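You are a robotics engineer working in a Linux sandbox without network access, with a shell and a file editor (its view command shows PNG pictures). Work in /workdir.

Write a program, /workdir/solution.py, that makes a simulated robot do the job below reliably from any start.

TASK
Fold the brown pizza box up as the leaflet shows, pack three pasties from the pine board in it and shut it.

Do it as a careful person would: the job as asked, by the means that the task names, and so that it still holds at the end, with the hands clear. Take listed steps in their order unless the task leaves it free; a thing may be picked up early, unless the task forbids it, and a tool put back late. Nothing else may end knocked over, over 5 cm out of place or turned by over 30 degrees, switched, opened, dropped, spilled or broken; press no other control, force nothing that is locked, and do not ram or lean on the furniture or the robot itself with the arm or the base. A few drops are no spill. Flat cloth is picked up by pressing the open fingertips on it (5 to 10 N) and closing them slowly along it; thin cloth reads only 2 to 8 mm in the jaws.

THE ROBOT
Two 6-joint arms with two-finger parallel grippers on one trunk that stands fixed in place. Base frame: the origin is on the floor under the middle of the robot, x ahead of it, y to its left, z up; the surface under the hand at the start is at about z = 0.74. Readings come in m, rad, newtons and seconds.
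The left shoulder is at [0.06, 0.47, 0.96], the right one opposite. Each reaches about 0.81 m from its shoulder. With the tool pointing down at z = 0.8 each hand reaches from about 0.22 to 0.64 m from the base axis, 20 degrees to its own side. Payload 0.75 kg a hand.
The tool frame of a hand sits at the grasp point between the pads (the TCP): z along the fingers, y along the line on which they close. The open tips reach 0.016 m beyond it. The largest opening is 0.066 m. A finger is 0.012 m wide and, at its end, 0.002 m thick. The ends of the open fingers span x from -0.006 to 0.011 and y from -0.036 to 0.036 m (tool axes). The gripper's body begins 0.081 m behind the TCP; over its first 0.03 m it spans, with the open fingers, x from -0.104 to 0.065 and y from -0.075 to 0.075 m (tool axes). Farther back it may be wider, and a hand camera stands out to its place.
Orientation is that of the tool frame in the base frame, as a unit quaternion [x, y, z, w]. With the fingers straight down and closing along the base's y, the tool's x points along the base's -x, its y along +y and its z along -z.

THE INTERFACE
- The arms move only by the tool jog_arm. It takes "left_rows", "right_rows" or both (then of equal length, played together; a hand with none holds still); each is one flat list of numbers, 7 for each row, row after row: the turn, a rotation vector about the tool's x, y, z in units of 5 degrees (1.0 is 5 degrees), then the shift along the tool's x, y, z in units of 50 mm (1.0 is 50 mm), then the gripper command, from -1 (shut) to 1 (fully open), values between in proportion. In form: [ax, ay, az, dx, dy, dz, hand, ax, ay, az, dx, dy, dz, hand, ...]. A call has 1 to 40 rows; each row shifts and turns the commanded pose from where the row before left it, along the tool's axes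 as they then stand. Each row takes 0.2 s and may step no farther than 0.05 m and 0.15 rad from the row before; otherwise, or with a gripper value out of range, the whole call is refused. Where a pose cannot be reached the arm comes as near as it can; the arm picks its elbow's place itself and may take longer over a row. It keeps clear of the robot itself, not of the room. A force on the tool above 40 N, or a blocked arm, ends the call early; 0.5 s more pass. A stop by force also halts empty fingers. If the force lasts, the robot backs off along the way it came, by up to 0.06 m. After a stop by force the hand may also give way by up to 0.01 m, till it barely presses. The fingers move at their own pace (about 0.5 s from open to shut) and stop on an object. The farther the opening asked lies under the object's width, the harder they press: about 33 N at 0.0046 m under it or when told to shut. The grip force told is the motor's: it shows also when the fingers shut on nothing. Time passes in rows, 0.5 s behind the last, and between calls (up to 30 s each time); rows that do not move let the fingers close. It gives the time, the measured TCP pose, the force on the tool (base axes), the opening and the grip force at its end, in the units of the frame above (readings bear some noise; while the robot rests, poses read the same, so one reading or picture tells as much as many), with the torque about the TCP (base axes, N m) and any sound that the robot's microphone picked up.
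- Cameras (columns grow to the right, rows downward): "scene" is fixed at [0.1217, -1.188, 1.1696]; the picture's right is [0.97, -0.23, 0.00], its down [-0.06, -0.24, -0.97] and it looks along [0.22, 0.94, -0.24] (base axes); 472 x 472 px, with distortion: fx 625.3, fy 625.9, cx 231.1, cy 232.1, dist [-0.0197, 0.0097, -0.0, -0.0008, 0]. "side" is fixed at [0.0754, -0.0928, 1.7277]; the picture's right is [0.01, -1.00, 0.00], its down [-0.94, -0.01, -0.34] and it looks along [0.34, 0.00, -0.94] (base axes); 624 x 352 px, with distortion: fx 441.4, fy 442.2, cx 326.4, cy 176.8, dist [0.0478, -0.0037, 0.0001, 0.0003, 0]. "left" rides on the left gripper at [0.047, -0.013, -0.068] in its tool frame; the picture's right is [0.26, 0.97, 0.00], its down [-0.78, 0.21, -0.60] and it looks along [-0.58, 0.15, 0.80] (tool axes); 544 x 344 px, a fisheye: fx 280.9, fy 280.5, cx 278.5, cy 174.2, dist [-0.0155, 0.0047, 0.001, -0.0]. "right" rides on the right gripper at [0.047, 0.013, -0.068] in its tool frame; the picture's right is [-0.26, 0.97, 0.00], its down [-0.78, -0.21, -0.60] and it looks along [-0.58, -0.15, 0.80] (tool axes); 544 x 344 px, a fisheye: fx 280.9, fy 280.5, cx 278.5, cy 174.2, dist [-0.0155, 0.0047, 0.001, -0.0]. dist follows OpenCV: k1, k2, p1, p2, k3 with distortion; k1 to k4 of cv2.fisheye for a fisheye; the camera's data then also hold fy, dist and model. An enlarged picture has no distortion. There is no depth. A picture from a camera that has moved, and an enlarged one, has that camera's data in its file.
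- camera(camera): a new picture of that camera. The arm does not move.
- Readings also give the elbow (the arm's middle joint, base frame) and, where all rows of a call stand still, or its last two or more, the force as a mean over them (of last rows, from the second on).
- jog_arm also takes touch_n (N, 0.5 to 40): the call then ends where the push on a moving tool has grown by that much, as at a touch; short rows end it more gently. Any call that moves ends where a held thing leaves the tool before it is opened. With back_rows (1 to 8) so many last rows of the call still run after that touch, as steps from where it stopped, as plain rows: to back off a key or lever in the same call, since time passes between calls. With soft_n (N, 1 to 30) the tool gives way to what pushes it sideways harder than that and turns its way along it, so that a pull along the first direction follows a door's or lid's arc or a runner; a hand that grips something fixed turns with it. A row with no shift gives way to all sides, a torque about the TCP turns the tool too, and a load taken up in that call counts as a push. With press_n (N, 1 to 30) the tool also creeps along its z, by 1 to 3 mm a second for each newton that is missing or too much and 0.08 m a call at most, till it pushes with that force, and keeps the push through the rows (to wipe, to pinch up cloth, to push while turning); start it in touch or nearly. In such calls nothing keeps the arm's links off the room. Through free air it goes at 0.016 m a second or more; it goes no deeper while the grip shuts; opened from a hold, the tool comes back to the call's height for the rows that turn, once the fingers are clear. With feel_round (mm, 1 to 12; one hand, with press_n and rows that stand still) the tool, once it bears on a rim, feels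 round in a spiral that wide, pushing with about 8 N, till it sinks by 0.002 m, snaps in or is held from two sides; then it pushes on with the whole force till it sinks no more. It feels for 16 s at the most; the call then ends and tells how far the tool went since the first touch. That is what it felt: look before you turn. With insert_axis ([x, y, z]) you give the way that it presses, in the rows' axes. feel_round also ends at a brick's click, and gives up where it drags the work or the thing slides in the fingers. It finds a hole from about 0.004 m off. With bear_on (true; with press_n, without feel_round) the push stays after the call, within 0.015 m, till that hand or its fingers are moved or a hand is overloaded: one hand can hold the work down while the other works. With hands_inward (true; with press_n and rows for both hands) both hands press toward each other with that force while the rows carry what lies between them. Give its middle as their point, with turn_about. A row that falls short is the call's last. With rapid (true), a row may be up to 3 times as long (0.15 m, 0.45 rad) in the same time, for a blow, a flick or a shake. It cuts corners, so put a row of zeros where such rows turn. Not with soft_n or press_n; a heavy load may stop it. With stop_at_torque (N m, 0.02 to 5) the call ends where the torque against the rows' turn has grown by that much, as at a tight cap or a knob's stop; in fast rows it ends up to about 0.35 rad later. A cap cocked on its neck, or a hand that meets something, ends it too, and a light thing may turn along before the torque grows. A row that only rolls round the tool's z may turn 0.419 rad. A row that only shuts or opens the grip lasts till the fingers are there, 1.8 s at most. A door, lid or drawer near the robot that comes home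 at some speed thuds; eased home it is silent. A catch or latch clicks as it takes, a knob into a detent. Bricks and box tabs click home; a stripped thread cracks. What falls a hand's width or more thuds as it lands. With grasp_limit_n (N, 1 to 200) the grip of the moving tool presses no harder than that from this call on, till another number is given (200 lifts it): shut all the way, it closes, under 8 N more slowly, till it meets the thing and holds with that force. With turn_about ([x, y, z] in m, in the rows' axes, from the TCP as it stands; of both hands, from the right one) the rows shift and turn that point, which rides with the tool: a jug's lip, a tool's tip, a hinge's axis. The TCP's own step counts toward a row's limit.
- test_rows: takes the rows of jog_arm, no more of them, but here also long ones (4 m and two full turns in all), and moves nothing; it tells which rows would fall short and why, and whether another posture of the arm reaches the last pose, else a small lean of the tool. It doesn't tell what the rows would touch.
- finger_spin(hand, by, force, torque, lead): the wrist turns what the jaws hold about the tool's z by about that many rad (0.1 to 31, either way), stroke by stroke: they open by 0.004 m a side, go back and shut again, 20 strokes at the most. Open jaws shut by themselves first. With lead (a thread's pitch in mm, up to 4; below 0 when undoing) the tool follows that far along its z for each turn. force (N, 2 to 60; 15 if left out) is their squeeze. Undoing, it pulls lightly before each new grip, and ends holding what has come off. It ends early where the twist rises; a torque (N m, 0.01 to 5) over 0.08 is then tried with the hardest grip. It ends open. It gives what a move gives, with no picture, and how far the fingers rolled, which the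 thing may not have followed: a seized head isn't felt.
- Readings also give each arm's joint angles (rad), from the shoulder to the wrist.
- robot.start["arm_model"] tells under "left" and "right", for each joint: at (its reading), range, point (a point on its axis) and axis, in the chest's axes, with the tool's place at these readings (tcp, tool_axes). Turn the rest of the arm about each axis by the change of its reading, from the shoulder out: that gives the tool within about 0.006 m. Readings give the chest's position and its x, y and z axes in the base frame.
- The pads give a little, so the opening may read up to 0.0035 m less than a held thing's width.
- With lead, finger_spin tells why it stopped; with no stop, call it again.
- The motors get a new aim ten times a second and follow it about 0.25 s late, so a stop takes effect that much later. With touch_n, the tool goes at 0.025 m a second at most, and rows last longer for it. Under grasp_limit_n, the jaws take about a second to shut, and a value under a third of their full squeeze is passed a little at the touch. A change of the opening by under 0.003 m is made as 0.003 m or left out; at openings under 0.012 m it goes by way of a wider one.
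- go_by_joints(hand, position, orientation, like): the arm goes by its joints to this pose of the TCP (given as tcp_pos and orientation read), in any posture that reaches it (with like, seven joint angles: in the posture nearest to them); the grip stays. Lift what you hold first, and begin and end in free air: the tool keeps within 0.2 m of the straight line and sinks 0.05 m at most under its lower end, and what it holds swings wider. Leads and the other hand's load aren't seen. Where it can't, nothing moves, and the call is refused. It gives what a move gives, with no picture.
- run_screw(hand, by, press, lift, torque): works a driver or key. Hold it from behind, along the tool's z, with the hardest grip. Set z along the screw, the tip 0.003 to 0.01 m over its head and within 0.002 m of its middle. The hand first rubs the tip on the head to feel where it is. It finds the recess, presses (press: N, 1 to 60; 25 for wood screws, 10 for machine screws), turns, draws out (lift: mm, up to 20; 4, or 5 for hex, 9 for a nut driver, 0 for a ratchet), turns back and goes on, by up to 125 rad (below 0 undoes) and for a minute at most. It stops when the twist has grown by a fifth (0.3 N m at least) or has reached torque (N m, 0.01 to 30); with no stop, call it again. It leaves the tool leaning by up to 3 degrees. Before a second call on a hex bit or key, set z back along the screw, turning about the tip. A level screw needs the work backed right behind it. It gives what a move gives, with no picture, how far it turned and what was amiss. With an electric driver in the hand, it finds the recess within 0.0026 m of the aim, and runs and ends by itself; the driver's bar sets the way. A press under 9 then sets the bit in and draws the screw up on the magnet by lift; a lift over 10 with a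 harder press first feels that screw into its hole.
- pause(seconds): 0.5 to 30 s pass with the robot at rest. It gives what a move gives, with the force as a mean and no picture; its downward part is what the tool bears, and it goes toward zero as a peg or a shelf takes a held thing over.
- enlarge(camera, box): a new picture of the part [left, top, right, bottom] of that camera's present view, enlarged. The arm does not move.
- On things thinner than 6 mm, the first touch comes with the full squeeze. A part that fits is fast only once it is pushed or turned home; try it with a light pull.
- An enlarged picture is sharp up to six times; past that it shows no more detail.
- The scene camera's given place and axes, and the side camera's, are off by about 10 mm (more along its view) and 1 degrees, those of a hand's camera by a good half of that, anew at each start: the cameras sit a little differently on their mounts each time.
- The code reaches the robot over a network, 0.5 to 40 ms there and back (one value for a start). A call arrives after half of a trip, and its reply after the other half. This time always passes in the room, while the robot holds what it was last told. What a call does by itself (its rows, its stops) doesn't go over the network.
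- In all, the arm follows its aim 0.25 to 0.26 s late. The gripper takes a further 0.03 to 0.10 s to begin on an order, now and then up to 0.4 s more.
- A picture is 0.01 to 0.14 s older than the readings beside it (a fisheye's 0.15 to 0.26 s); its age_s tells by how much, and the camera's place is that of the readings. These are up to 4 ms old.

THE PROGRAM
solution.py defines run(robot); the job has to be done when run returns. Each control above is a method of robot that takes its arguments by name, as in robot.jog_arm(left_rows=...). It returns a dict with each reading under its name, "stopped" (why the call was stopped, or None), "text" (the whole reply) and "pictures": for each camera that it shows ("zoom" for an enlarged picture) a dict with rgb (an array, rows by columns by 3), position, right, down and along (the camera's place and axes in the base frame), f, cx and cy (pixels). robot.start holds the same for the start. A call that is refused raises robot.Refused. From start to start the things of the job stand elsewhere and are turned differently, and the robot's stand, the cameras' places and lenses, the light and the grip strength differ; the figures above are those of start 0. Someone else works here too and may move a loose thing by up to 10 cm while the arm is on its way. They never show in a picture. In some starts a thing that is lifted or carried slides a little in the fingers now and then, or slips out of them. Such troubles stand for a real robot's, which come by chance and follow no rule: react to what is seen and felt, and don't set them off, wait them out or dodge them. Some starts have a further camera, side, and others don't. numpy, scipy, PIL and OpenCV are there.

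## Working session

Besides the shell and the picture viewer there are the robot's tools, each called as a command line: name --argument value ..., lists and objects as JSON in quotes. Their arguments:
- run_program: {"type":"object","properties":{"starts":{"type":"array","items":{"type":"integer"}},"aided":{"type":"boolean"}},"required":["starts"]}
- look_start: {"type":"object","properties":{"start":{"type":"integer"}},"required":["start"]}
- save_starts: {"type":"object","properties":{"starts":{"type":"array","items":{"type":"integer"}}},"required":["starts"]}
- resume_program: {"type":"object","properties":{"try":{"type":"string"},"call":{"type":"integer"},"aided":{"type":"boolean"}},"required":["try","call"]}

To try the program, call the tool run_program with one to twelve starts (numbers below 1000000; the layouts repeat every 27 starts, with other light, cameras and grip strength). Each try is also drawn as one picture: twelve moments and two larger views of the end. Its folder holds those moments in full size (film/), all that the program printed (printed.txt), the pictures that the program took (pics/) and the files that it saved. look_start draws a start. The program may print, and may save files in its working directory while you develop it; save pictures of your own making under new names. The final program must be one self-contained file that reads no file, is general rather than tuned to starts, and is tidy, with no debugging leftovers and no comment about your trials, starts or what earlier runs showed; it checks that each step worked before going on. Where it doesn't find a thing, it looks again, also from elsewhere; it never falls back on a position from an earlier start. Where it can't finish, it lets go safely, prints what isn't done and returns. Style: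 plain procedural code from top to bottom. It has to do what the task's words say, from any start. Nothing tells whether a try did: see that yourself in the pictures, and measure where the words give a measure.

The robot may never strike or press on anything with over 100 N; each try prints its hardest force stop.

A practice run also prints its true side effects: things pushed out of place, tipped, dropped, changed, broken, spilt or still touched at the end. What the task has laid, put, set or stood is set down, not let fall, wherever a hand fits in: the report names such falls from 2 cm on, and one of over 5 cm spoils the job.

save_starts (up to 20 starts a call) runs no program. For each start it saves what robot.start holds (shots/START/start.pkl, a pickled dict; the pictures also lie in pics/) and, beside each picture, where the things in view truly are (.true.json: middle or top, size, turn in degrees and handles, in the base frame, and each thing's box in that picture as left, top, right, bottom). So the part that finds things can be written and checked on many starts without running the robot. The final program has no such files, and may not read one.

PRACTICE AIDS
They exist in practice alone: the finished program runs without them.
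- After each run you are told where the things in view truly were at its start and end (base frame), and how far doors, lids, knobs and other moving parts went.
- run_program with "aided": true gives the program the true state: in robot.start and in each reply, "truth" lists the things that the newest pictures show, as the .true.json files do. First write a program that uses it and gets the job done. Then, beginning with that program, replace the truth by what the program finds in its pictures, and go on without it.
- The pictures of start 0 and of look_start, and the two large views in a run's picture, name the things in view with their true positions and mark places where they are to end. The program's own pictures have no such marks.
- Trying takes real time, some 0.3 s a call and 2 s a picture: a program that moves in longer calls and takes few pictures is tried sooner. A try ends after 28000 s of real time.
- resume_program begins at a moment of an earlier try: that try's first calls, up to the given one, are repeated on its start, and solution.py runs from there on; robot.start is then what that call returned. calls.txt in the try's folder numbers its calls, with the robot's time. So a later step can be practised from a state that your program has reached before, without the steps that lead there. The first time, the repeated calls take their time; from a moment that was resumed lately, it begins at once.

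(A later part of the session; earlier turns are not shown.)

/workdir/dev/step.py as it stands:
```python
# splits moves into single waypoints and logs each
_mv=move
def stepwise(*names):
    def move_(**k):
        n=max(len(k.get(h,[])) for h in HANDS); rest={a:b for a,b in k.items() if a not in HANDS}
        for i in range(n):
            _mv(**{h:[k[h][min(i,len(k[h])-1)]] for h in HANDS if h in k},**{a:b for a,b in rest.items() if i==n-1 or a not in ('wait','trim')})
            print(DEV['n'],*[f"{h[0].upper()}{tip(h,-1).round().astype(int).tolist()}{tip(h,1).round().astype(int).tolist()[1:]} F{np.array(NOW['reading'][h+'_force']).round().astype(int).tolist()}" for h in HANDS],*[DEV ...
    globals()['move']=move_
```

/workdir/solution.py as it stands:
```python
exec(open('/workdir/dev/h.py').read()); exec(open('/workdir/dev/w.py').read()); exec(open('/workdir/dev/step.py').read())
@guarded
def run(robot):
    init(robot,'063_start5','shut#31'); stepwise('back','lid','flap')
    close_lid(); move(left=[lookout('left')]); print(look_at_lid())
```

```bash
cd /workdir; cat src/e_walls.py src/f_front.py src/g_lid.py
```

```text
# ---------------------------------------------------------------- the side walls and their ears

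def other(hand):
    return 'left' if hand == 'right' else 'right'


def wall_name(s):
    return 'far' if s > 0 else 'near'


def ear_name(s, end):
    return wall_name(s) + (' back ear' if end > 0 else ' front ear')


def lookout(hand, rise=0):
    """Where a hand looks at the box from; a raised lid calls for higher places."""
    x, y = np.clip(known('x'), 330, 435), max(SIDE[hand] * known('y'), -30)
    if known('back') < 15:
        return mirror_pose(hand, x - 35, y + 170, 130 + rise, across(hand, 0, 5))
    if known('lid') > 20:
        return mirror_pose(hand, x - 35, y + 250 + SIDE[hand] * 70, 190 + rise, across(hand, 0, 10))
    if hand == 'right':
        return mirror_pose(hand, x - 15, y + 10 + rise, 200 + rise, across(hand, 0, 15))
    return mirror_pose(hand, x - 40, y + 300 - rise, 300, lengthwise(hand, 0, 20))


def judge(pictures, outcomes, spread, search=None):
    """Keeps the outcome (crease -> angle) that fits the pictures best; tells whether all of them agree with it."""
    before, fits = dict(EST), []
    for outcome in outcomes or [{}]:
        EST.update(x=before['x'].copy(), P=before['P'].copy())
        for name, angle in outcome.items():
            expect(name, angle, spread)
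        scores = [look(picture, None if i else search) for i, picture in enumerate(pictures)]
        if min(scores) > 0:
            fits.append((sum(scores), dict(EST)))
    EST.update(max(fits, key=lambda fit: fit[0], default=(0, before))[1])
    return bool(fits)


def inspect(*outcomes, spread=10):
    """Looks at the box with both hands; if it is not where it should be, searches for it, also from higher up."""
    for rise in (0, 60):
        move(**{h: [lookout(h, rise)] for h in HANDS}, wait=2, trim=True)
        loosen(6, 3)
        pictures, search = [snapshot(hand) for hand in HANDS], (140, known('yaw') + np.arange(-32, 33, 4))
        if judge(pictures, outcomes, spread) or judge(pictures[::-1], outcomes, spread, search):
            return
    raise Trouble('the box was not recognised')


def prise_wall(s, hand):
    """Pinches a flat side wall between its edge and the bottom and rolls the hand, so that the wall stays raised.

    The other hand lifts the edge first, which lets this hand take it well up on the pad.
    """
    helper, push = other(hand), 15 + 3 * s
    leans = {hand: 16 - 4 * s, helper: 25 + 5 * s}

    def pinch(h, z, roll, width, force=0, grip=None, u=81, rows=1):
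        waypoint = at(np.array([s * u, SIDE[h] * 72, z + 5 * sind(leans[h]) + roll / 12]), across(h, -s * roll, leans[h]),
                      width, -s * SIDE[h], (0, 0, -force), rows)
        return dict(waypoint, w=grip or width)

    move(**{h: [pinch(h, 70, -2.5, 64), pinch(h, 15, -2.5, 64)] for h in HANDS}, wait=1, trim=True)
    move(**{h: [pinch(h, 2, -2.5, 64), pinch(h, 2, -2.5, 64, push if h == helper else 6, rows=2)] for h in HANDS}, speed=10)
    move(**{helper: [pinch(helper, 2, -2.5, 59, push, 44)]}, wait=4, grasp_limit_n=10)
    move(**{helper: [pinch(helper, 2, 6.5, 59, push, 44)], hand: [pinch(hand, 2, 0, 64, 6), pinch(hand, 2, 0, 64, push)]}, spin=2.5)
    move(**{hand: [pinch(hand, 2, 0, 57, push, 42)]}, wait=4, grasp_limit_n=13)
    eased = opening(helper) + 3
    move(**{helper: [pinch(helper, 2, 6.5, 59, 12, eased)]}, wait=1)
    u = 81
    for roll in (12, 26, 40):
        move(**{hand: [pinch(hand, 2, roll, opening(hand), push - 3, 42, u)]}, spin=3, wait=8 * (roll == 40))
        u = np.clip(s * tip(hand, -s * SIDE[hand])[0], 81, 88)
    width = opening(hand)
    move(**{hand: [pinch(hand, 2, 40, width, u=u), pinch(hand, 20, 40, width, u=u), pinch(hand, 60, 0, OPEN)]}, speed=10)
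    move(**{helper: [pinch(helper, 2, 6.5, 59, 0, eased), pinch(helper, 20, 6.5, 59, 0, eased), pinch(helper, 60, 0, OPEN)],
            hand: [pinch(hand, 60, 0, OPEN)]}, grasp_limit_n=200)


def sweep_wall(s, hand, force):
    """Hooks a fingertip under a raised side wall and holds the wall folded far over, for it springs back."""
    helper, lean, tilt = other(hand), 21.5 + 6.5 * s, 15.5 - 2.5 * s

    def hook(u, z, push=(0, 0, 0), rows=1):
        return at(np.array([s * u, SIDE[hand] * 85, z + 5 * sind(lean)]), across(hand, s * tilt, lean), OPEN, s * SIDE[hand], push, rows)

    def hold(z, down=0, outward=0):
        return at(np.array([-s * 10, SIDE[helper] * 15, z + 2.5]), across(helper, 0, 30), 0, 0, (s * outward, 0, -down))

    def fold(angle, radius, gap, inward, up, rows=1):
        u, z = 91.5 + radius * cosd(angle) + gap * sind(angle), 1.5 + radius * sind(angle) - gap * cosd(angle)
        return {hand: hook(u, z, (-s * inward, 0, up), rows), helper: hold(2, 18, 0.6 * inward)}

    move(**{helper: [hold(90), hold(15)], hand: [hook(150, 70), hook(150, 15)]}, wait=1, trim=True)
    move(**{helper: [hold(2), dict(hold(2, 18), rows=2)], hand: [hook(148, 3), hook(136, 3)]}, speed=8)
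    arc = ((20, 43, 10, 4, 1), (30, 42, 9, 6, 3), (45, 39, 6, 6, 4), (60, 35, 3, 6, 3), (80, 32, 2, 6, 1),
           (100, 32, 2, 7, -1), (120, 33, 2, 7, -4), (135, 35, 2, 6, -6), (143, 36, 2, 5, -force, 2))
    move(**together(*[fold(*step) for step in arc]), speed=5, wait=40)
    spring = {angle: np.clip((angle - 90) * 0.08, 0, 6) for angle in range(145, 60, -20)}
    move(**together(*[fold(a, 32, 2, push * sind(a), push * cosd(a)) for a, push in spring.items()]), speed=10)
    move(**{hand: [hook(115, 45), hook(115, 90)]})
    move(**{helper: [hold(2), hold(90)]})


def raise_wall(s):
    """Folds a side wall up, with the blank at the distance from the robot at which the hands can do so."""
    name, hand, force = wall_name(s), 'left' if s > 0 else 'right', 9
    for _ in range(6):
        if known(name) > 82:
            return
        (shift_box if s > 0 else slide_blank)(416 - 23 * s, 20)
        if known(name) < 14:
            attempt(prise_wall, s, hand)
            inspect({name: 25}, {name: 0})
        else:
            attempt(sweep_wall, s, hand, force)
            inspect({name: 85, ear_name(s, -1): -10, ear_name(s, 1): -10}, {name: known(name)})
            force = min(force + 4, 18)
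    raise Trouble(f'the {name} side wall does not stay up')


def on_wall(hand, s, z=24, width=0, force=(0, 0, 0), pitch=0, rows=1):
    """A waypoint for the hand that holds the box by a side wall, leaving room for the other hand."""
    v = SIDE[hand] * (55 if known('front') < 80 else 45)
    return at(np.array([s * 92, v, z]), across(hand, s, 22 + pitch), width, 0, force, rows)


def check_grip(hand, what, layers=1):
    if abs(opening(hand) - layers * CARD) > 2.1:
        raise Trouble(f'{what} is not in the jaws')


def hold_wall(hand, s, force=12):
    """Takes hold of a side wall from above and presses the box onto the table with it."""
    move(**{hand: [on_wall(hand, s, width=44), on_wall(hand, s, rows=3)]}, speed=12, wait=2)
    check_grip(hand, f'the {wall_name(s)} side wall')
    move(**{hand: [on_wall(hand, s, force=(0, 0, -force), rows=2)]})


def release_wall(hand, s):
    move(**{hand: [on_wall(hand, s), on_wall(hand, s, width=30, rows=3), on_wall(hand, s, 90, 30)]}, speed=15)


def shift_box(x, y):
    """Slides the box by a side wall till it stands square to the robot at x, y."""
    hand = 'left' if known('back') < 15 else 'right'

    def drag(s):
        aside = {'right': [mirror_pose('right', 350, 260, 160, across('right', 0, 5))]} if hand == 'left' else {}
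        move(**{hand: [on_wall(hand, s, z, 44) for z in (130, 65)]}, **aside, wait=1, trim=True)
        hold_wall(hand, s, 0)
        for name, value in (('x', x), ('y', y), ('yaw', 0)):
            expect(name, value)
        move(**{hand: [on_wall(hand, s)]}, speed=8, spin=2, wait=1)
        release_wall(hand, s)

    for _ in range(5):
        if not misplaced(x, y, 12, 4):
            return
        attempt(drag, 1 if known('x') < 350 and known('far') > 75 else -1)
        inspect()
    raise Trouble('the box does not slide')


def sweep_ear(s, end):
    """Leads an ear round its crease with one finger and squeezes it toward its wall, which the other hand holds."""
    hand = 'left' if end > 0 else 'right'
    helper, r = other(hand), across(hand, 0, 28)

    def finger(angle, z=22, radius=37, force=0):
        u = 93 - radius * sind(angle)
        return at(np.array([s * u, end * (93.2 + radius * cosd(angle)), z]), r, np.clip(113 - u, 20, OPEN),
                  -s * SIDE[hand], force * np.array([-s * cosd(angle), -end * sind(angle), 0]))

    def squeeze(width, u):
        return at(np.array([s * u, end * 63, 22]), r, width)

    start = min(known(ear_name(s, end)), 0) - 35
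    move(**{hand: [finger(start, 85, 48), finger(start, 65, 48)], helper: [on_wall(helper, s, z, 44) for z in (90, 65)]}, wait=1, trim=True)
    hold_wall(helper, s)
    move(**{hand: [finger(start, 22, 48)]}, speed=12)
    move(**{hand: [finger(angle, force=1.5) for angle in range(-40, 141, 20)] + [squeeze(36, 88), squeeze(18 - 4 * end, 88 + end)]}, speed=7, wait=1)
    move(**{hand: [squeeze(50, 83), finger(120), finger(100), finger(80), finger(60), finger(60, 85)]}, speed=12)
    release_wall(helper, s)


def fold_ear(s, end):
    name = ear_name(s, end)
    for _ in range(3):
        shift_box(402 - 8 * s, 20)
        attempt(sweep_ear, s, end)
        inspect({name: 86 + 3 * end}, {name: known(name)}, spread=4)
        if known(name) > 65:
            return
    raise Trouble(f'the {name} does not stay folded')


# ---------------------------------------------------------------- the front wall

def front_finger(finger, v, z, lean, width, push=(0, 0)):
    """Both hands' waypoints: a right fingertip (-1 outer, 1 inner) at work, the left hand holding the box against it."""
    return {'right': at(np.array([-35, v, z]), lengthwise('right', 0, lean), width, finger, (0, *push)),
            'left': on_wall('left', -1, force=(0, -0.6 * push[0], -14))}


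def lift_front():
    """Tips the box by its near wall, slips a finger under the front edge and sweeps the front wall up."""
    def hook(v, z, push=(0, 0)):
        return front_finger(-1, v, z, 35, OPEN, push)

    move(left=[on_wall('left', -1, z, 44) for z in (90, 65)], right=[hook(-214, z)['right'] for z in (90, 45)], wait=1, trim=True)
    hold_wall('left', -1, 0)
    move(left=[on_wall('left', -1, 34, pitch=6)], right=[hook(-214, 5)['right']], speed=8, spin=2, wait=1)
    move(right=[hook(-182, 5)['right']], speed=8)
    move(left=[on_wall('left', -1), on_wall('left', -1, force=(0, 0, -14), rows=2)], speed=4, spin=2)
    move(**together(hook(-160, 7, (2, 0)), hook(-138, 12, (2, 0)), hook(-125, 25, (3, 2)), hook(-112, 36, (4, 1)),
                    hook(-103, 38, (4, 0))), speed=6, wait=12)
    move(**together(hook(-125, 30), hook(-160, 35), hook(-200, 45), hook(-235, 60)), speed=12)


def roll_front():
    """Rolls the inner wall over the ears with one finger, while the other one keeps the front wall up."""
    if known('rim') < 25:
        path = [(1, -200, 54, 25, 24), (1, -160, 54, 25, 24), (1, -130, 62, 25, 30, (2, 0)), (1, -115, 72, 25, 40, (2, 0)),
                (1, -100, 78, 27, 50, (2, 0)), (1, -80, 73, 30, 54, (3, -2)), (1, -72, 64, 30, 52, (2, -3))]
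    else:
        path = [(-1, -200, 30, 45, 60), (-1, -170, 22, 45, 60), (-1, -125, 25, 45, 60, (2, 0)), (-1, -100, 30, 42, 56, (3, 0))]
    path += [(1, -62, 55, 27, 44, (2, -4)), (1, -61, 42, 20, 42, (1, -4)), (1, -65, 31, 10, 36, (0, -3)), (1, -70, 24, 2, 30, (0, -1))]
    move(**together(*[front_finger(*step) for step in path[:2]]), speed=15)
    move(**together(*[front_finger(*step) for step in path[2:]]), speed=6, spin=3)


def lock_front():
    """Pinches the doubled wall and rocks the hand: one way drags the tabs over the bottom, the other into their slots."""
    def pinch(z, width, lean, grip=None, rows=1):
        waypoint = at(np.array([-35, -98, z]), lengthwise('right', 0, lean), width, -1, rows=rows)
        return dict(waypoint, w=width if grip is None else grip)

    move(right=[pinch(22, 35, -5), pinch(14, 33, -5), pinch(5, 31, -5)], speed=4, wait=1)
    move(right=[pinch(6, 26, -5, 0, 2)], wait=6)
    clicks = NOW['clicks']
    for _ in range(5):
        for lean in (2, 9, 1, -7):
            move(right=[pinch(7, opening('right'), lean, 0)], spin=2, wait=3)
        if NOW['clicks'] > clicks:
            break
    move(right=[pinch(7, 9, -2, 0), dict(pinch(7, 9, -2), w=36, rows=3), dict(pinch(90, 9, 0), w=36)], speed=15)


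def press_rim():
    """Presses on top of the front wall, which clicks the tabs into their slots."""
    def finger(z, force=0, rows=1):
        return at(np.array([0, -90, z]), across('right', 0, 0), 0, 0, (0, 0, -force), rows)

    move(right=[finger(90), finger(62)], wait=1, trim=True)
    move(right=[finger(52), finger(51, 24, 6)], speed=5, wait=2)
    move(right=[finger(52), finger(90)])


def close_front():
    if known('front') < 25:
        lift_front()
    else:
        move(left=[on_wall('left', -1, z, 44) for z in (90, 65)], right=[front_finger(1, -200, 90, 25, 24)['right']], wait=1, trim=True)
        hold_wall('left', -1)
    roll_front()
    lock_front()
    release_wall('left', -1)


def fold_front():
    locked, sprung = dict(front=90, rim=90, inner=90), dict(front=52, rim=52, inner=60)
    unrolled = [dict(front=50, rim=50, inner=30), dict(front=48, rim=2, inner=2), dict(front=0, rim=0, inner=0)]
    for _ in range(4):
        shift_box(400, 20)
        attempt(close_front)
        inspect(locked, sprung, *unrolled, spread=4)
        if known('front') > 80:
            attempt(press_rim)
            inspect(locked, sprung, spread=1)
            if known('front') > 80 and NOW['clicks'] > 0:
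                return
    raise Trouble('the front wall does not lock')


# ---------------------------------------------------------------- the lid, its wings and its flap

def raise_lid():
    """Tips the box by its near wall, slips a finger under the flap and leads the lid up till the back wall stands."""
    def hook(v, z, lean=35):
        return at(np.array([0, v, z]), lengthwise('left', 0, lean), OPEN, 1)

    def behind(angle):
        return hook(96.5 + 222 * cosd(angle), 222 * sind(angle), np.clip(90 - angle, 0, 35))

    move(right=[on_wall('right', -1, z, 44) for z in (90, 65)], left=[hook(388, z) for z in (110, 60)], wait=1, trim=True)
    hold_wall('right', -1, 0)
    move(right=[on_wall('right', -1, 36, pitch=8)], left=[hook(388, 5)], speed=8, spin=2, wait=1)
    move(left=[hook(350, 5)], speed=8)
    move(right=[on_wall('right', -1), on_wall('right', -1, force=(0, 0, -14), rows=2)], speed=4, spin=2)
    move(left=[behind(angle) for angle in (10, 30, 50, 70, 85, 97)], speed=15, wait=40)
    move(left=[behind(angle) for angle in (85, 70, 55, 45)] + [hook(330, 235)], speed=15)
    release_wall('right', -1)


def wing_name(s):
    return wall_name(s) + ' wing'


def on_panel(name, angles, point, width, finger=0, r=np.eye(3), force=(0, 0, 0), rows=1):
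    """A waypoint for the left hand, pointing down the lid, at a panel's point as it stands at these crease angles."""
    x = EST['x'].copy()
    for crease, angle in angles.items():
        x[SLOT[crease]] = angle
    return at(np.array(point, float), r @ lengthwise('left', 0, 90), width, finger, force, rows, panel_frames(x)[name])


def on_bottom(z, force=0, sideways=0, rows=1):
    """A waypoint for the right hand that presses the box onto the table."""
    return at(np.array([0, 40, z]), lengthwise('right', 0, 25), 0, 0, (sideways, 0, -force), rows)


def roll_wing(s):
    """Pinches a wing at its upper end and rolls the hand about the crease."""
    name, start = wing_name(s), known(wing_name(s))

    def pinch(angle, width, back_off=0, rows=1):
        point = [s * (113 + back_off * sind(15)), 288 + back_off * cosd(15), 1.5]
        return on_panel(name, {name: angle, 'back': known('back') + (angle - start) / 10}, point, width, r=rz(-s * 15), rows=rows)

    move(left=[pinch(start, OPEN, 110), pinch(start, OPEN, 60)], right=[on_bottom(110), on_bottom(20)], wait=1, trim=True)
    move(left=[pinch(start, OPEN)], right=[on_bottom(2), on_bottom(2, 15, rows=2)], speed=12)
    move(left=[pinch(start, 0, rows=3)], wait=2)
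    check_grip('left', f'the {name}')
    move(left=[pinch(angle, 0) for angle in np.linspace(start, 130, 8)], speed=8, wait=8)
    check_grip('left', f'the {name}')
    move(left=[pinch(angle, 0) for angle in (110, 95, 80)] + [pinch(80, 30, rows=3), pinch(80, 30, 110)], speed=15)
    move(right=[on_bottom(2), on_bottom(110)])


def squeeze_wing(s):
    """Slides the jaws over the lid's edge from the side, which lays the wing over, and squeezes it onto the lid."""
    def fork(u, width, behind, v=290, push=0, rows=1):
        return {'left': on_panel('lid', {}, [s * u, v, -behind], width, 1, force=(-s * push, 0, 0), rows=rows),
                'right': on_bottom(2, 22, s * push)}

    move(left=[fork(128, 38, 9, v)['left'] for v in (400, 350)], right=[on_bottom(110), on_bottom(20)], wait=1, trim=True)
    move(left=[fork(128, 38, 9)['left']], right=[on_bottom(2), on_bottom(2, 22, rows=2)], speed=12)
    move(**together(fork(108, 38, 9, push=1), fork(95, 38, 7, push=4), fork(82, 35, 4, push=4), fork(70, 28, 1, push=3),
                    fork(64, 20, 0, push=2), fork(64, 0, 0, rows=3)), speed=4, wait=10)
    check_grip('left', f'the {wing_name(s)}', 2)
    move(**together(fork(64, 40, 5, rows=3), fork(95, OPEN, 9), fork(110, OPEN, 9, 400)), speed=15)
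    move(right=[on_bottom(2), on_bottom(110)])


def bend_flap():
    """Pinches the flap and turns the hand about its crease."""
    start = known('flap')

    def pinch(angle, width, back_off=0, rows=1):
        return on_panel('flap', {'flap': angle}, [0, 346 + back_off, 1.5], width, rows=rows)

    move(left=[pinch(start, OPEN, 80), pinch(start, OPEN, 40)], right=[on_bottom(110), on_bottom(20)], wait=1, trim=True)
    move(left=[pinch(start, OPEN)], right=[on_bottom(2), on_bottom(2, 15, rows=2)], speed=12)
    move(left=[pinch(start, 0, rows=3)], wait=2)
    check_grip('left', 'the flap')
    move(left=[pinch(angle, 0) for angle in np.linspace(start, 118, 7)], speed=8, wait=12)
    check_grip('left', 'the flap')
    move(left=[pinch(angle, 0) for angle in (100, 80, 65)] + [pinch(65, 30, rows=3), pinch(65, 30, 70)], speed=15)
    move(right=[on_bottom(2), on_bottom(110)])


def fold_back():
    for _ in range(3):
        shift_box(400, 20)
        attempt(raise_lid)
        expect('back', 36, 10)
        inspect({'back': 36}, {'back': 0})
        if known('back') > 18:
            return
    raise Trouble('the lid does not stay raised')


def fold_on_lid(name, angle, step, *args):
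    """Repeats a step, which checks its own grip, till it has run through and left a crease at about this angle."""
    for _ in range(3):
        shift_box(400, 20)
        done, before = attempt(step, *args), known(name)
        expect('back', known('back'), 5)
        expect('lid', known('lid'), 1)
        inspect(*[{name: a} for a in ([angle] if done else [before, (before + angle) / 2])], spread=6 if done else 15)
        if done:
            return
    raise Trouble(f'the {name} does not fold')


def fold_wings_and_flap():
    for step, angle in ((roll_wing, 74), (squeeze_wing, 94)):
        for s in (-1, 1):
            fold_on_lid(wing_name(s), angle, step, s)
    fold_on_lid('flap', 63, bend_flap)
```

```bash
cd /workdir; cat src/i_pack.py src/k_shut.py src/m_run.py; cat dev/dev_solution.py; cat dev/w.py; cat dev/sl.py
```

```text
# ---------------------------------------------------------------- the pasties

BOARD = 12.0
PASTY_AREA = 2900.0
LAYOUT = ((-33, -26, 90), (33, -26, 90), (0, 54, 0))      # u, v and the yaw of a pasty's long axis


def pasties_in(picture):
    """The pasties that a picture shows, each with its place, yaw, size and the points that it covers."""
    cell, corner = 1.5, np.array([150, -560])
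    grid = np.mgrid[0:350, 0:520].transpose(1, 2, 0) * cell + corner
    pixels = project(picture, viewpoint(picture, EST['x'])[0], np.dstack([grid, np.full(grid.shape[:2], TABLE + 18)]))
    mask = ndimage.binary_fill_holes(ndimage.binary_opening(sample(picture['pasty'], pixels) > 0.5, iterations=2))
    labels, count = ndimage.label(mask)
    found, (box_axes, origin) = [], box_frame()
    for label in range(1, count + 1):
        blob = labels == label
        points = grid[blob]
        if len(points) * cell ** 2 < 700:
            continue
        axes = np.linalg.eigh(np.cov(points.T))[1][:, ::-1]
        low, high = (points @ axes).min(0), (points @ axes).max(0)
        place = axes @ (low + high) / 2
        found.append(dict(place=place, yaw=np.degrees(np.arctan2(axes[1, 0], axes[0, 0])) % 180, size=high - low + cell,
                          points=points, area=len(points) * cell ** 2,
                          packed=np.abs((place - origin[:2]) @ box_axes[:2, :2]).max() < 92))
    return found


def view_pasties(waypoint, packed):
    """The pasties in the tray, or those outside it, as the right hand sees them from a waypoint."""
    move(right=[waypoint], wait=2, trim=True)
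    return [pasty for pasty in pasties_in(snapshot('right')) if pasty['packed'] == packed]


def on_pasty(place, yaw, z, width, rows=1):
    """A waypoint for the right hand with its jaws across a pasty."""
    return at(np.array([*place, z]), rz(yaw - 90) @ across('right', 0, 5), width, rows=rows, frame=ROOM)


def find_pasty():
    """Finds the nearest pasty outside the box and looks at it from close by, till it is seen to lie still."""
    for x, y in ((400, -340), (330, -300), (470, -300), (400, -420)):
        seen = view_pasties(at(np.array([x, y, 220]), across('right', 0, -10), OPEN, frame=ROOM), False)
        pasty = min(seen, key=lambda p: p['place'][0], default=None)
        for _ in range(3):
            if pasty is None:
                break
            before = pasty['place']
            seen = view_pasties(on_pasty(before - 25 * rz(pasty['yaw'])[:2, 0], pasty['yaw'], 85, OPEN), False)
            pasty = min(seen, key=lambda p: np.linalg.norm(p['place'] - before), default=None)
            if pasty and np.linalg.norm(pasty['place'] - before) < 15 and pasty['size'][1] < 58:
                return pasty
    raise Trouble('no further pasty was found')


def free_place(packed):
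    """The place and yaw for the next pasty: as in the layout, or as near to that as those in the tray allow."""
    axes, origin = box_frame()
    taken = np.vstack([np.zeros((0, 2))] + [(p['points'] - origin[:2]) @ axes[:2, :2] for p in packed])
    options = [(0.1 * i, *spot) for i, spot in enumerate(LAYOUT)]
    options += [(3, u, v, 90) for u in range(-35, 36, 10) for v in range(-30, 41, 10)]
    options += [(3, u, v, 0) for u in range(-30, 31, 10) for v in range(-36, 55, 10) if v < 35 or abs(u) < 15]

    def cost(option):
        local = (taken - option[1:3]) @ rz(option[3])[:2, :2]
        return option[0] + (np.hypot(local[:, 0] / 46, local[:, 1] / 27) < 1).sum() / 10

    _, u, v, yaw = min(options, key=cost)
    return origin[:2] + axes[:2, :2] @ (u, v), yaw + known('yaw')


def feel_down(place, yaw, top, width):
    """Lowers the right hand in small steps from this height till it just touches; gives the height reached."""
    move(right=[on_pasty(place, yaw, z, width) for z in (top + 30, top)], speed=10, wait=2, carrying=True)
    free = NOW['reading']['right_force'][2]
    for z in np.arange(top - 1.5, -8, -1.5):
        move(right=[on_pasty(place, yaw, z, width)], wait=2, carrying=True)
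        if NOW['reading']['right_force'][2] > max(free, 2.5) + 2.5:
            return z
    raise Trouble('the fingers feel nothing under them')


def carry_pasty(goal, goal_yaw):
    """Takes a pasty with a light grip, lifts it just over the wall and sets it down in the tray."""
    pasty = find_pasty()
    place, yaw = pasty['place'], pasty['yaw']
    z = feel_down(place, yaw, BOARD + 6, OPEN)
    move(right=[on_pasty(place, yaw, z, 0)], wait=8, grasp_limit_n=4)
    width = opening('right')
    if not 30 < width < 56:
        raise Trouble('the pasty is not in the jaws')
    move(right=[on_pasty(place, yaw, 66, 0)], speed=12, carrying=True)
    move(right=[on_pasty(goal, goal_yaw, 66, 0)], speed=25, wait=2, trim=True, carrying=True)
    if opening('right') < 25:
        raise Trouble('the pasty slipped out')
    z = feel_down(goal, goal_yaw, CARD + 8, 0)
    move(right=[on_pasty(goal, goal_yaw, z + 1, width + 8, 4), on_pasty(goal, goal_yaw, 70, width + 8)], speed=12)


def pack():
    for _ in range(9):
        shift_box(380, -55)
        packed = view_pasties(at(np.array([0, -75, 170]), across('right', 0, 0), OPEN), True)
        if sum(max(1, round(pasty['area'] / PASTY_AREA)) for pasty in packed) >= 3:
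            move(right=[lookout('right')], grasp_limit_n=200)
            return
        attempt(carry_pasty, *free_place(packed))
        inspect()
    raise Trouble('the three pasties are not all in the box')


# ---------------------------------------------------------------- shutting the box

def behind_lid(angle, s, gap, lean, width, push=0, forward=0):
    """A waypoint for the left hand: its front finger on the lid, s from the hinge, the other one behind the box."""
    point = np.array([0, 96.5, 1.5]) + rx(min(angle, 89)) @ [0, 48.3, 0] + rx(angle) @ [0, s, -1.5 - gap]
    return at(point, lengthwise('left', 0, lean), width, -1, rx(angle) @ [0, 0, push] - [0, forward, 0])


def holding_lid():
    return behind_lid(155, 56, 0, 34, OPEN, 0.5)


def before_box(v, z, lean=45, force=(0, 0), rows=1):
    """A waypoint for the right hand's shut fingers at the front of the box."""
    return at(np.array([0, v, z]), lengthwise('right', 0, lean), 0, 0, (0, *force), rows)


def lead_lid():
    """Leads the lid round till its wings are inside the side walls; the right hand keeps the box from sliding."""
    start = known('back') + known('lid')
    path = [(50, 160, 8, 62, 4), (70, 150, 2, 55, 20), (85, 100, 0, 45, 50, 0.5), (100, 55, 0, 50, OPEN, 1),
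            (115, 50, 0, 55, OPEN, 1), (128, 48, 0, 57, OPEN, 1), (140, 50, 0, 49, OPEN, 1), (155, 56, 0, 34, OPEN, 0.5)]
    path = [step for step in path if step[0] > start]
    move(left=[behind_lid(start, 260, 20, 50, 4), behind_lid(start, 215, 30, 62, 4)],
         right=[before_box(-140, 110), before_box(-115, 25)], wait=1, trim=True)
    move(left=[behind_lid(start, 160, 30, 65, 4)], right=[before_box(-100, 25)], speed=15)
    move(left=[behind_lid(*step) for step in path], speed=10, spin=4,
         right=[before_box(-100, 25, force=(np.interp(step[0], (70, 100, 155), (0, 1.5, 0.5)), 0)) for step in path])


def push_back_wall():
    """Pushes the back wall upright, which takes a lid that is already creased into the tray, and goes on to the lid."""
    def behind(angle, width, lean, gap=0, push=0):
        point = np.array([0, 96.5, 1.5]) + rx(angle) @ [0, 41, -1.5 - gap]
        return at(point, lengthwise('left', 0, lean), width, 1, (0, -push, 0))

    start = known('back')
    move(left=[at(np.array([0, 240, z]), lengthwise('left', 0, 58), 18, 1) for z in (200, 50)],
         right=[before_box(-140, 110), before_box(-115, 25)], wait=1, trim=True)
    move(left=[behind(start - 5, 18, 58, 18)], right=[before_box(-100, 25)], speed=15)
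    move(left=[behind(start, 18, 58, 8, 1), behind(87, 18, 58, push=2)], right=[before_box(-100, 25, force=(2, 0))], speed=4)
    move(left=[behind(87, OPEN, 58, push=2), behind(87, OPEN, 46, push=1), holding_lid()],
         right=[before_box(-100, 25, force=(1, 0))], speed=10, spin=3)


def astride(angle, flap, reach=22, push=0):
    """A waypoint for the right hand: one fingertip on the lid, shut to this angle, the other one on the flap."""
    x = EST['x'].copy()
    x[[SLOT['back'], SLOT['lid'], SLOT['flap']]] = 87, angle - 87, flap
    frames, (axes, origin) = panel_frames(x), box_frame()
    upper, lower = [axes.T @ (r @ [0, v, 0] + t - origin) for (r, t), v in ((frames['lid'], 306), (frames['flap'], 328 + reach))]
    _, dv, dz = upper - lower
    return at(upper, lengthwise('right', 0, np.degrees(np.arctan2(dz, dv))), np.hypot(dv, dz), 1, (0, push, 0))


def tuck_flap():
    """Bends the flap under the lid between the right hand's fingertips, takes both down and presses the lid shut."""
    seen = known('back') + known('lid')
    start = np.clip(seen + 5, 158, 162)
    hover = astride(min(seen, start) - 6, 50)
    move(right=[dict(hover, p=hover['p'] + [0, -15, 35]), hover], wait=1, trim=True)
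    steps = ((start, 40), (start, 70, 22, 1), (start, 95, 22, 3), (start, 120, 22, 4), (166, 120, 22, 4), (170, 116, 21, 4),
             (174, 100, 12, 2), (177, 45, 10), (180.5, 0, 8))
    path = [astride(*step) for step in steps]
    move(right=path, speed=4, spin=4, wait=2)
    move(right=[dict(path[-1], p=path[-1]['p'] + shift) for shift in ([0, 0, 15], [0, -30, 80])], speed=15)


def look_at_lid(*outcomes):
    """Looks down on the lid's front edge; tells whether the lid is down."""
    move(right=[at(np.array([-20, -130, 170]), across('right', 0, 10), OPEN)], wait=2, trim=True)
    loosen(4, 1)
    likely = [dict(back=89, lid=lid, flap=flap) for lid, flap in ((90, 88), (75, 60), (62, 60))]
    if not judge([snapshot('right')], likely + list(outcomes), 5):
        inspect(*likely, *outcomes, spread=5)
    return known('back') + known('lid') > 174


def close_lid():
    """Shuts the lid; the left hand stays over it till it is seen to stay down, so the wings cannot come out again."""
    if known('lid') < 20:
        lead_lid()
    else:
        push_back_wall()
    move(right=[before_box(-150, 40), before_box(-170, 150, 20)])
    for _ in range(4):
        if look_at_lid():
            break
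        if known('back') + known('lid') < 137:
            raise Trouble('the wings have not gone into the tray')
        move(left=[holding_lid()], speed=6)
        attempt(tuck_flap, hands=['right'])
    move(left=[behind_lid(155, 56, 5, 34, OPEN), behind_lid(178, 10, 110, 20, OPEN)])


def shut():
    for _ in range(4):
        shift_box(380, -55)
        attempt(close_lid)
        expect('lid', 90)
        move(left=[lookout('left')])
        if look_at_lid(*[dict(back=back, lid=lid, flap=60) for back, lid in ((70, 55), (50, 50), (48, 25), (32, 2))]):
            return
    raise Trouble('the lid does not stay shut')


# ---------------------------------------------------------------- the job

def fold_sides():
    for s in (-1, 1):
        raise_wall(s)


def fold_ears():
    for s in (1, -1):
        for end in (-1, 1):
            fold_ear(s, end)


def run(robot):
    begin(robot)
    steps = [('find the blank', survey), ('fold the side walls', fold_sides), ('fold the ears', fold_ears),
             ('fold and lock the front wall', fold_front), ('raise the back wall and the lid', fold_back),
             ('fold the wings and the flap', fold_wings_and_flap), ('pack the pasties', pack), ('shut the box', shut)]
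    for i, (_, step) in enumerate(steps):
        try:
            step()
        except (Trouble, robot.Refused) as trouble:
            withdraw()
            print(f'Stopped, because {trouble}. Not done:', '; '.join(name for name, _ in steps[i:]))
            return
    print('The box is folded, packed and shut.')
exec(open('/workdir/dev/h.py').read()); exec(open('/workdir/dev/w.py').read())
# logging wrappers: everything goes to log.txt, the top-level steps leave checkpoints
import builtins
_log=[]
def print(*a,**k):
    _log.append(' '.join(map(str,a))); open('log.txt','a').write(_log[-1]+'\n')
def tp(): return str([(*np.round(np.array(t['centre'])*1e3).astype(int).tolist(),round(t['yaw']),t.get('tilt')) for t in DEV['truth'].get('pasties',[])])
def _after(name,f):
    g=globals()[name]
    def w(*a,**k):
        r=g(*a,**k); f(r,*a); return r
    w.__name__=name; globals()[name]=w
def _before(name):
    g=globals()[name]
    def w(*a,**k):
        mark(name+''.join(str(v) for v in a if isinstance(v,int))+'#%d'%len(DEV['marks'])); return g(*a,**k)
    w.__name__=name; globals()[name]=w
DEV['scores']=[]
def _ins(r,*o):
    angles(); ns=sorted({n for x in o for n in x})
    print('     est',DEV['n'],'' if r or r is None else 'FAILED',*[f'{n}={known(n):.0f}' for n in ns],DEV['scores'][-12:]); DEV['scores']=[]
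STEPS=('survey','fold_sides','fold_ears','fold_front','fold_back','fold_wings_and_flap','pack','shut')
if 'OFFLINE' not in globals():
    _after('fit_box',lambda r,*a:DEV['scores'].append(r[2:])); _after('judge',lambda r,p,o,*a:_ins(r,*o)); _after('survey',_ins)
    _after('slide_blank',lambda r,*a:(print('   slid',DEV['n'],tb(),eb(),DEV['scores']),DEV['scores'].clear()))
    _after('feel_down',lambda r,*a:print('   felt',DEV['n'],r,NOW['reading']['right_force'],tip('right').round(1)))
    _after('view_pasties',lambda r,*a:print('   sees',DEV['n'],[(*p['place'].round().astype(int).tolist(),round(p['yaw']),*p['size'].round().astype(int).tolist(),int(p['area'])) for p in r],'true',tp()))
    for _n in STEPS+('prise_wall','sweep_wall','sweep_ear','close_front','lock_front','press_rim','raise_lid','roll_wing','squeeze_wing','bend_flap','carry_pasty','lead_lid','tuck_flap','push_back_wall'): _before(_n)
_run=run
def finish():
    mark('end'); angles(); print(tp()); save(); builtins.print(*[l[:200] for l in _log[-4:-1]],sep='\n')
def guarded(f):
    def run(robot):
        try: f(robot)
        except Exception: print(traceback.format_exc()[-700:])
        finish()
    return run
@guarded
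def run(robot):
    note(robot.start); _run(Proxy(robot))
# short log: sl.py run [first mark regex]
import sys,re,glob
for d in sorted(glob.glob(f'/workdir/runs/{sys.argv[1]}*')):
    print('==',d.split('/')[-1]); t=open(d+'/log.txt').read()
    if len(sys.argv)>2:
        m=re.search(sys.argv[2],t); t=t[t.rfind('\n',0,m.start())+1:] if m else ''
    last={}
    for l in t.split('\n'):
        if l.startswith('   true'):
            now=dict(re.findall(r'(\w+)=(-?\d+)',l)); l='  T '+' '.join(f'{k}={v}' for k,v in now.items() if abs(int(v)-int(last.get(k,0)))>2)+l[l.index(' box'):]; last=now
        if l.startswith('   sees'): l=l[:l.index('true')]
        l=re.sub(r'\[(\S+)#(\d+): call (\d+), \d+ s\]',r'[\1#\2 \3]',l).replace(', ',',').replace('     est',' E')
        print(l[:170],end='\n' if not l.startswith('[') or ' T ' in l else ' ')
```

```bash
cd /workdir; cat dev/h.py; cp dev/dev_solution.py solution.py; ls runs | awk -F_ '{print $2}' | sort | uniq -c | sort -k2 | tr '\n' ' '
```

```text
# development harness: loads the parts of the program, counts calls, keeps checkpoints and prints the truth
import glob, pickle, copy, os, time, traceback
for _f in sorted(glob.glob('/workdir/src/[a-y]_*.py')): exec(compile(open(_f).read(),_f,'exec'))
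np.set_printoptions(linewidth=200,suppress=True,precision=1)
TN={'left side':'near','right side':'far','front wall':'front','wall top':'rim','inner wall':'inner','back wall':'back','lid':'lid','lid flap':'flap',
    'left front ear':'near front ear','right front ear':'far front ear','left back ear':'near back ear','right back ear':'far back ear','left wing':'near wing','right wing':'far wing','left lid wing':'near wing','right lid wing':'far wing'}
DEV={'n':0,'truth':{},'marks':{},'pics':[],'log':[]}
class Proxy:
    def __init__(s,r): s.r=r; s.start=r.start; s.Refused=r.Refused
    def __getattr__(s,k):
        def f(**kw):
            r=getattr(s.r,k)(**kw); DEV['n']+=1; note(r)
            if k=='camera' and kw['camera'] in HANDS: DEV['pics'].append(dict(n=DEV['n'],hand=kw['camera'],pic=r['pictures'][kw['camera']],reading=slim(NOW['reading']),EST=copy.deepcopy(EST),truth=copy.deepcopy(DEV['truth'])))
            if k=='jog_arm':
                extra=[l for l in r['text'].split('\n') if not l.startswith(('left_','right_','chest','time_s','left joints allow','right joints allow','stops so far'))]
                if extra: print('  !!',DEV['n'],' | '.join(extra)[:200])
                DEV['log'].append(dict(n=DEV['n'],r=slim(r),truth=copy.deepcopy(DEV['truth'])))
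            return r
        return f
def slim(r): return {k:v for k,v in r.items() if k not in ('pictures','truth','text')}
def note(r):
    T=DEV['truth']; P=[]
    for t in r.get('truth') or []:
        n=t['name']
        if n=='brown pizza box': T['box']=t
        elif n.startswith('brown pizza box ') and 'now' in t: T[TN.get(n[16:],n[16:])]=t['now']
        elif n=='pasty': P.append(t)
        elif not n.startswith('brown'): T[n]=t
    if P: T['pasties']=P
def mark(name):
    DEV['marks'][name]=copy.deepcopy(dict(n=DEV['n'],ARM=ARM,AIM=AIM,EST=EST,NOW={k:(slim(v) if k=='reading' else v) for k,v in NOW.items() if k not in('robot','seen')},truth=DEV['truth']))
    print(f"[{name}: call {DEV['n']}, {NOW['reading']['time_s']:.0f} s]")
def save():
    pickle.dump(DEV['marks'],open('marks.pkl','wb')); pickle.dump(dict(pics=DEV['pics'],log=DEV['log'],ARM=ARM),open('log.pkl','wb'))
def init(robot,run=None,name=None):
    R=Proxy(robot); note(robot.start)
    if run is None: return begin(R)
    M=pickle.load(open(glob.glob(f'/workdir/runs/{run}*/marks.pkl')[0],'rb')); m=M[name]; DEV['marks']={k:v for k,v in M.items() if v['n']<=m['n']}
    ARM.update(m['ARM']); AIM.update(m['AIM']); EST.update(m['EST']); NOW.update(clicks=0); NOW.update(m['NOW'],robot=R); DEV['n']=m['n']; DEV['truth']=dict(m['truth'],**DEV['truth'])
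def pic(c='side'): return NOW['robot'].camera(camera=c)['pictures'][c]
def tb():
    t=DEV['truth'].get('box'); return '?' if not t else f"box {t['centre'][0]*1e3:.0f},{t['centre'][1]*1e3:.0f},{t['yaw']:.0f}"+(f" tilt{t['tilt']} z{t['centre'][2]*1e3-741:.0f}" if t['tilt'] else '')
def eb(): return f"est {known('x'):.1f},{known('y'):.1f},{known('yaw'):.1f}"
def sh(tag,hand=None,finger=0,*parts):
    o=f"{DEV['n']} {tag}"
    if hand: o+=f" {tip(hand,finger).round(1).tolist()} F{np.array(NOW['reading'][hand+'_force']).round().astype(int).tolist()} w{opening(hand):.0f}"
    print(o,*[f"{DEV['truth'].get(p,'?')}" for p in parts],tb())
def angles(): print("   true"," ".join(f"{short(n)}={DEV['truth'].get(n,0):.0f}" for n in NAMES[1:] if abs(DEV["truth"].get(n,0))>2),tb(),eb())
def short(n): return "".join(w[0] for w in n.split()) if " " in n else n[:2]
def guarded(f):
    def run(robot):
        try: f(robot)
        except Exception: print(traceback.format_exc()[-700:]); mark('error')
        save()
    return run
      1 start0       2 start1       2 start12       4 start2      17 start3       2 start4       3 start5       1 start7      22 start8      16 start9 
```

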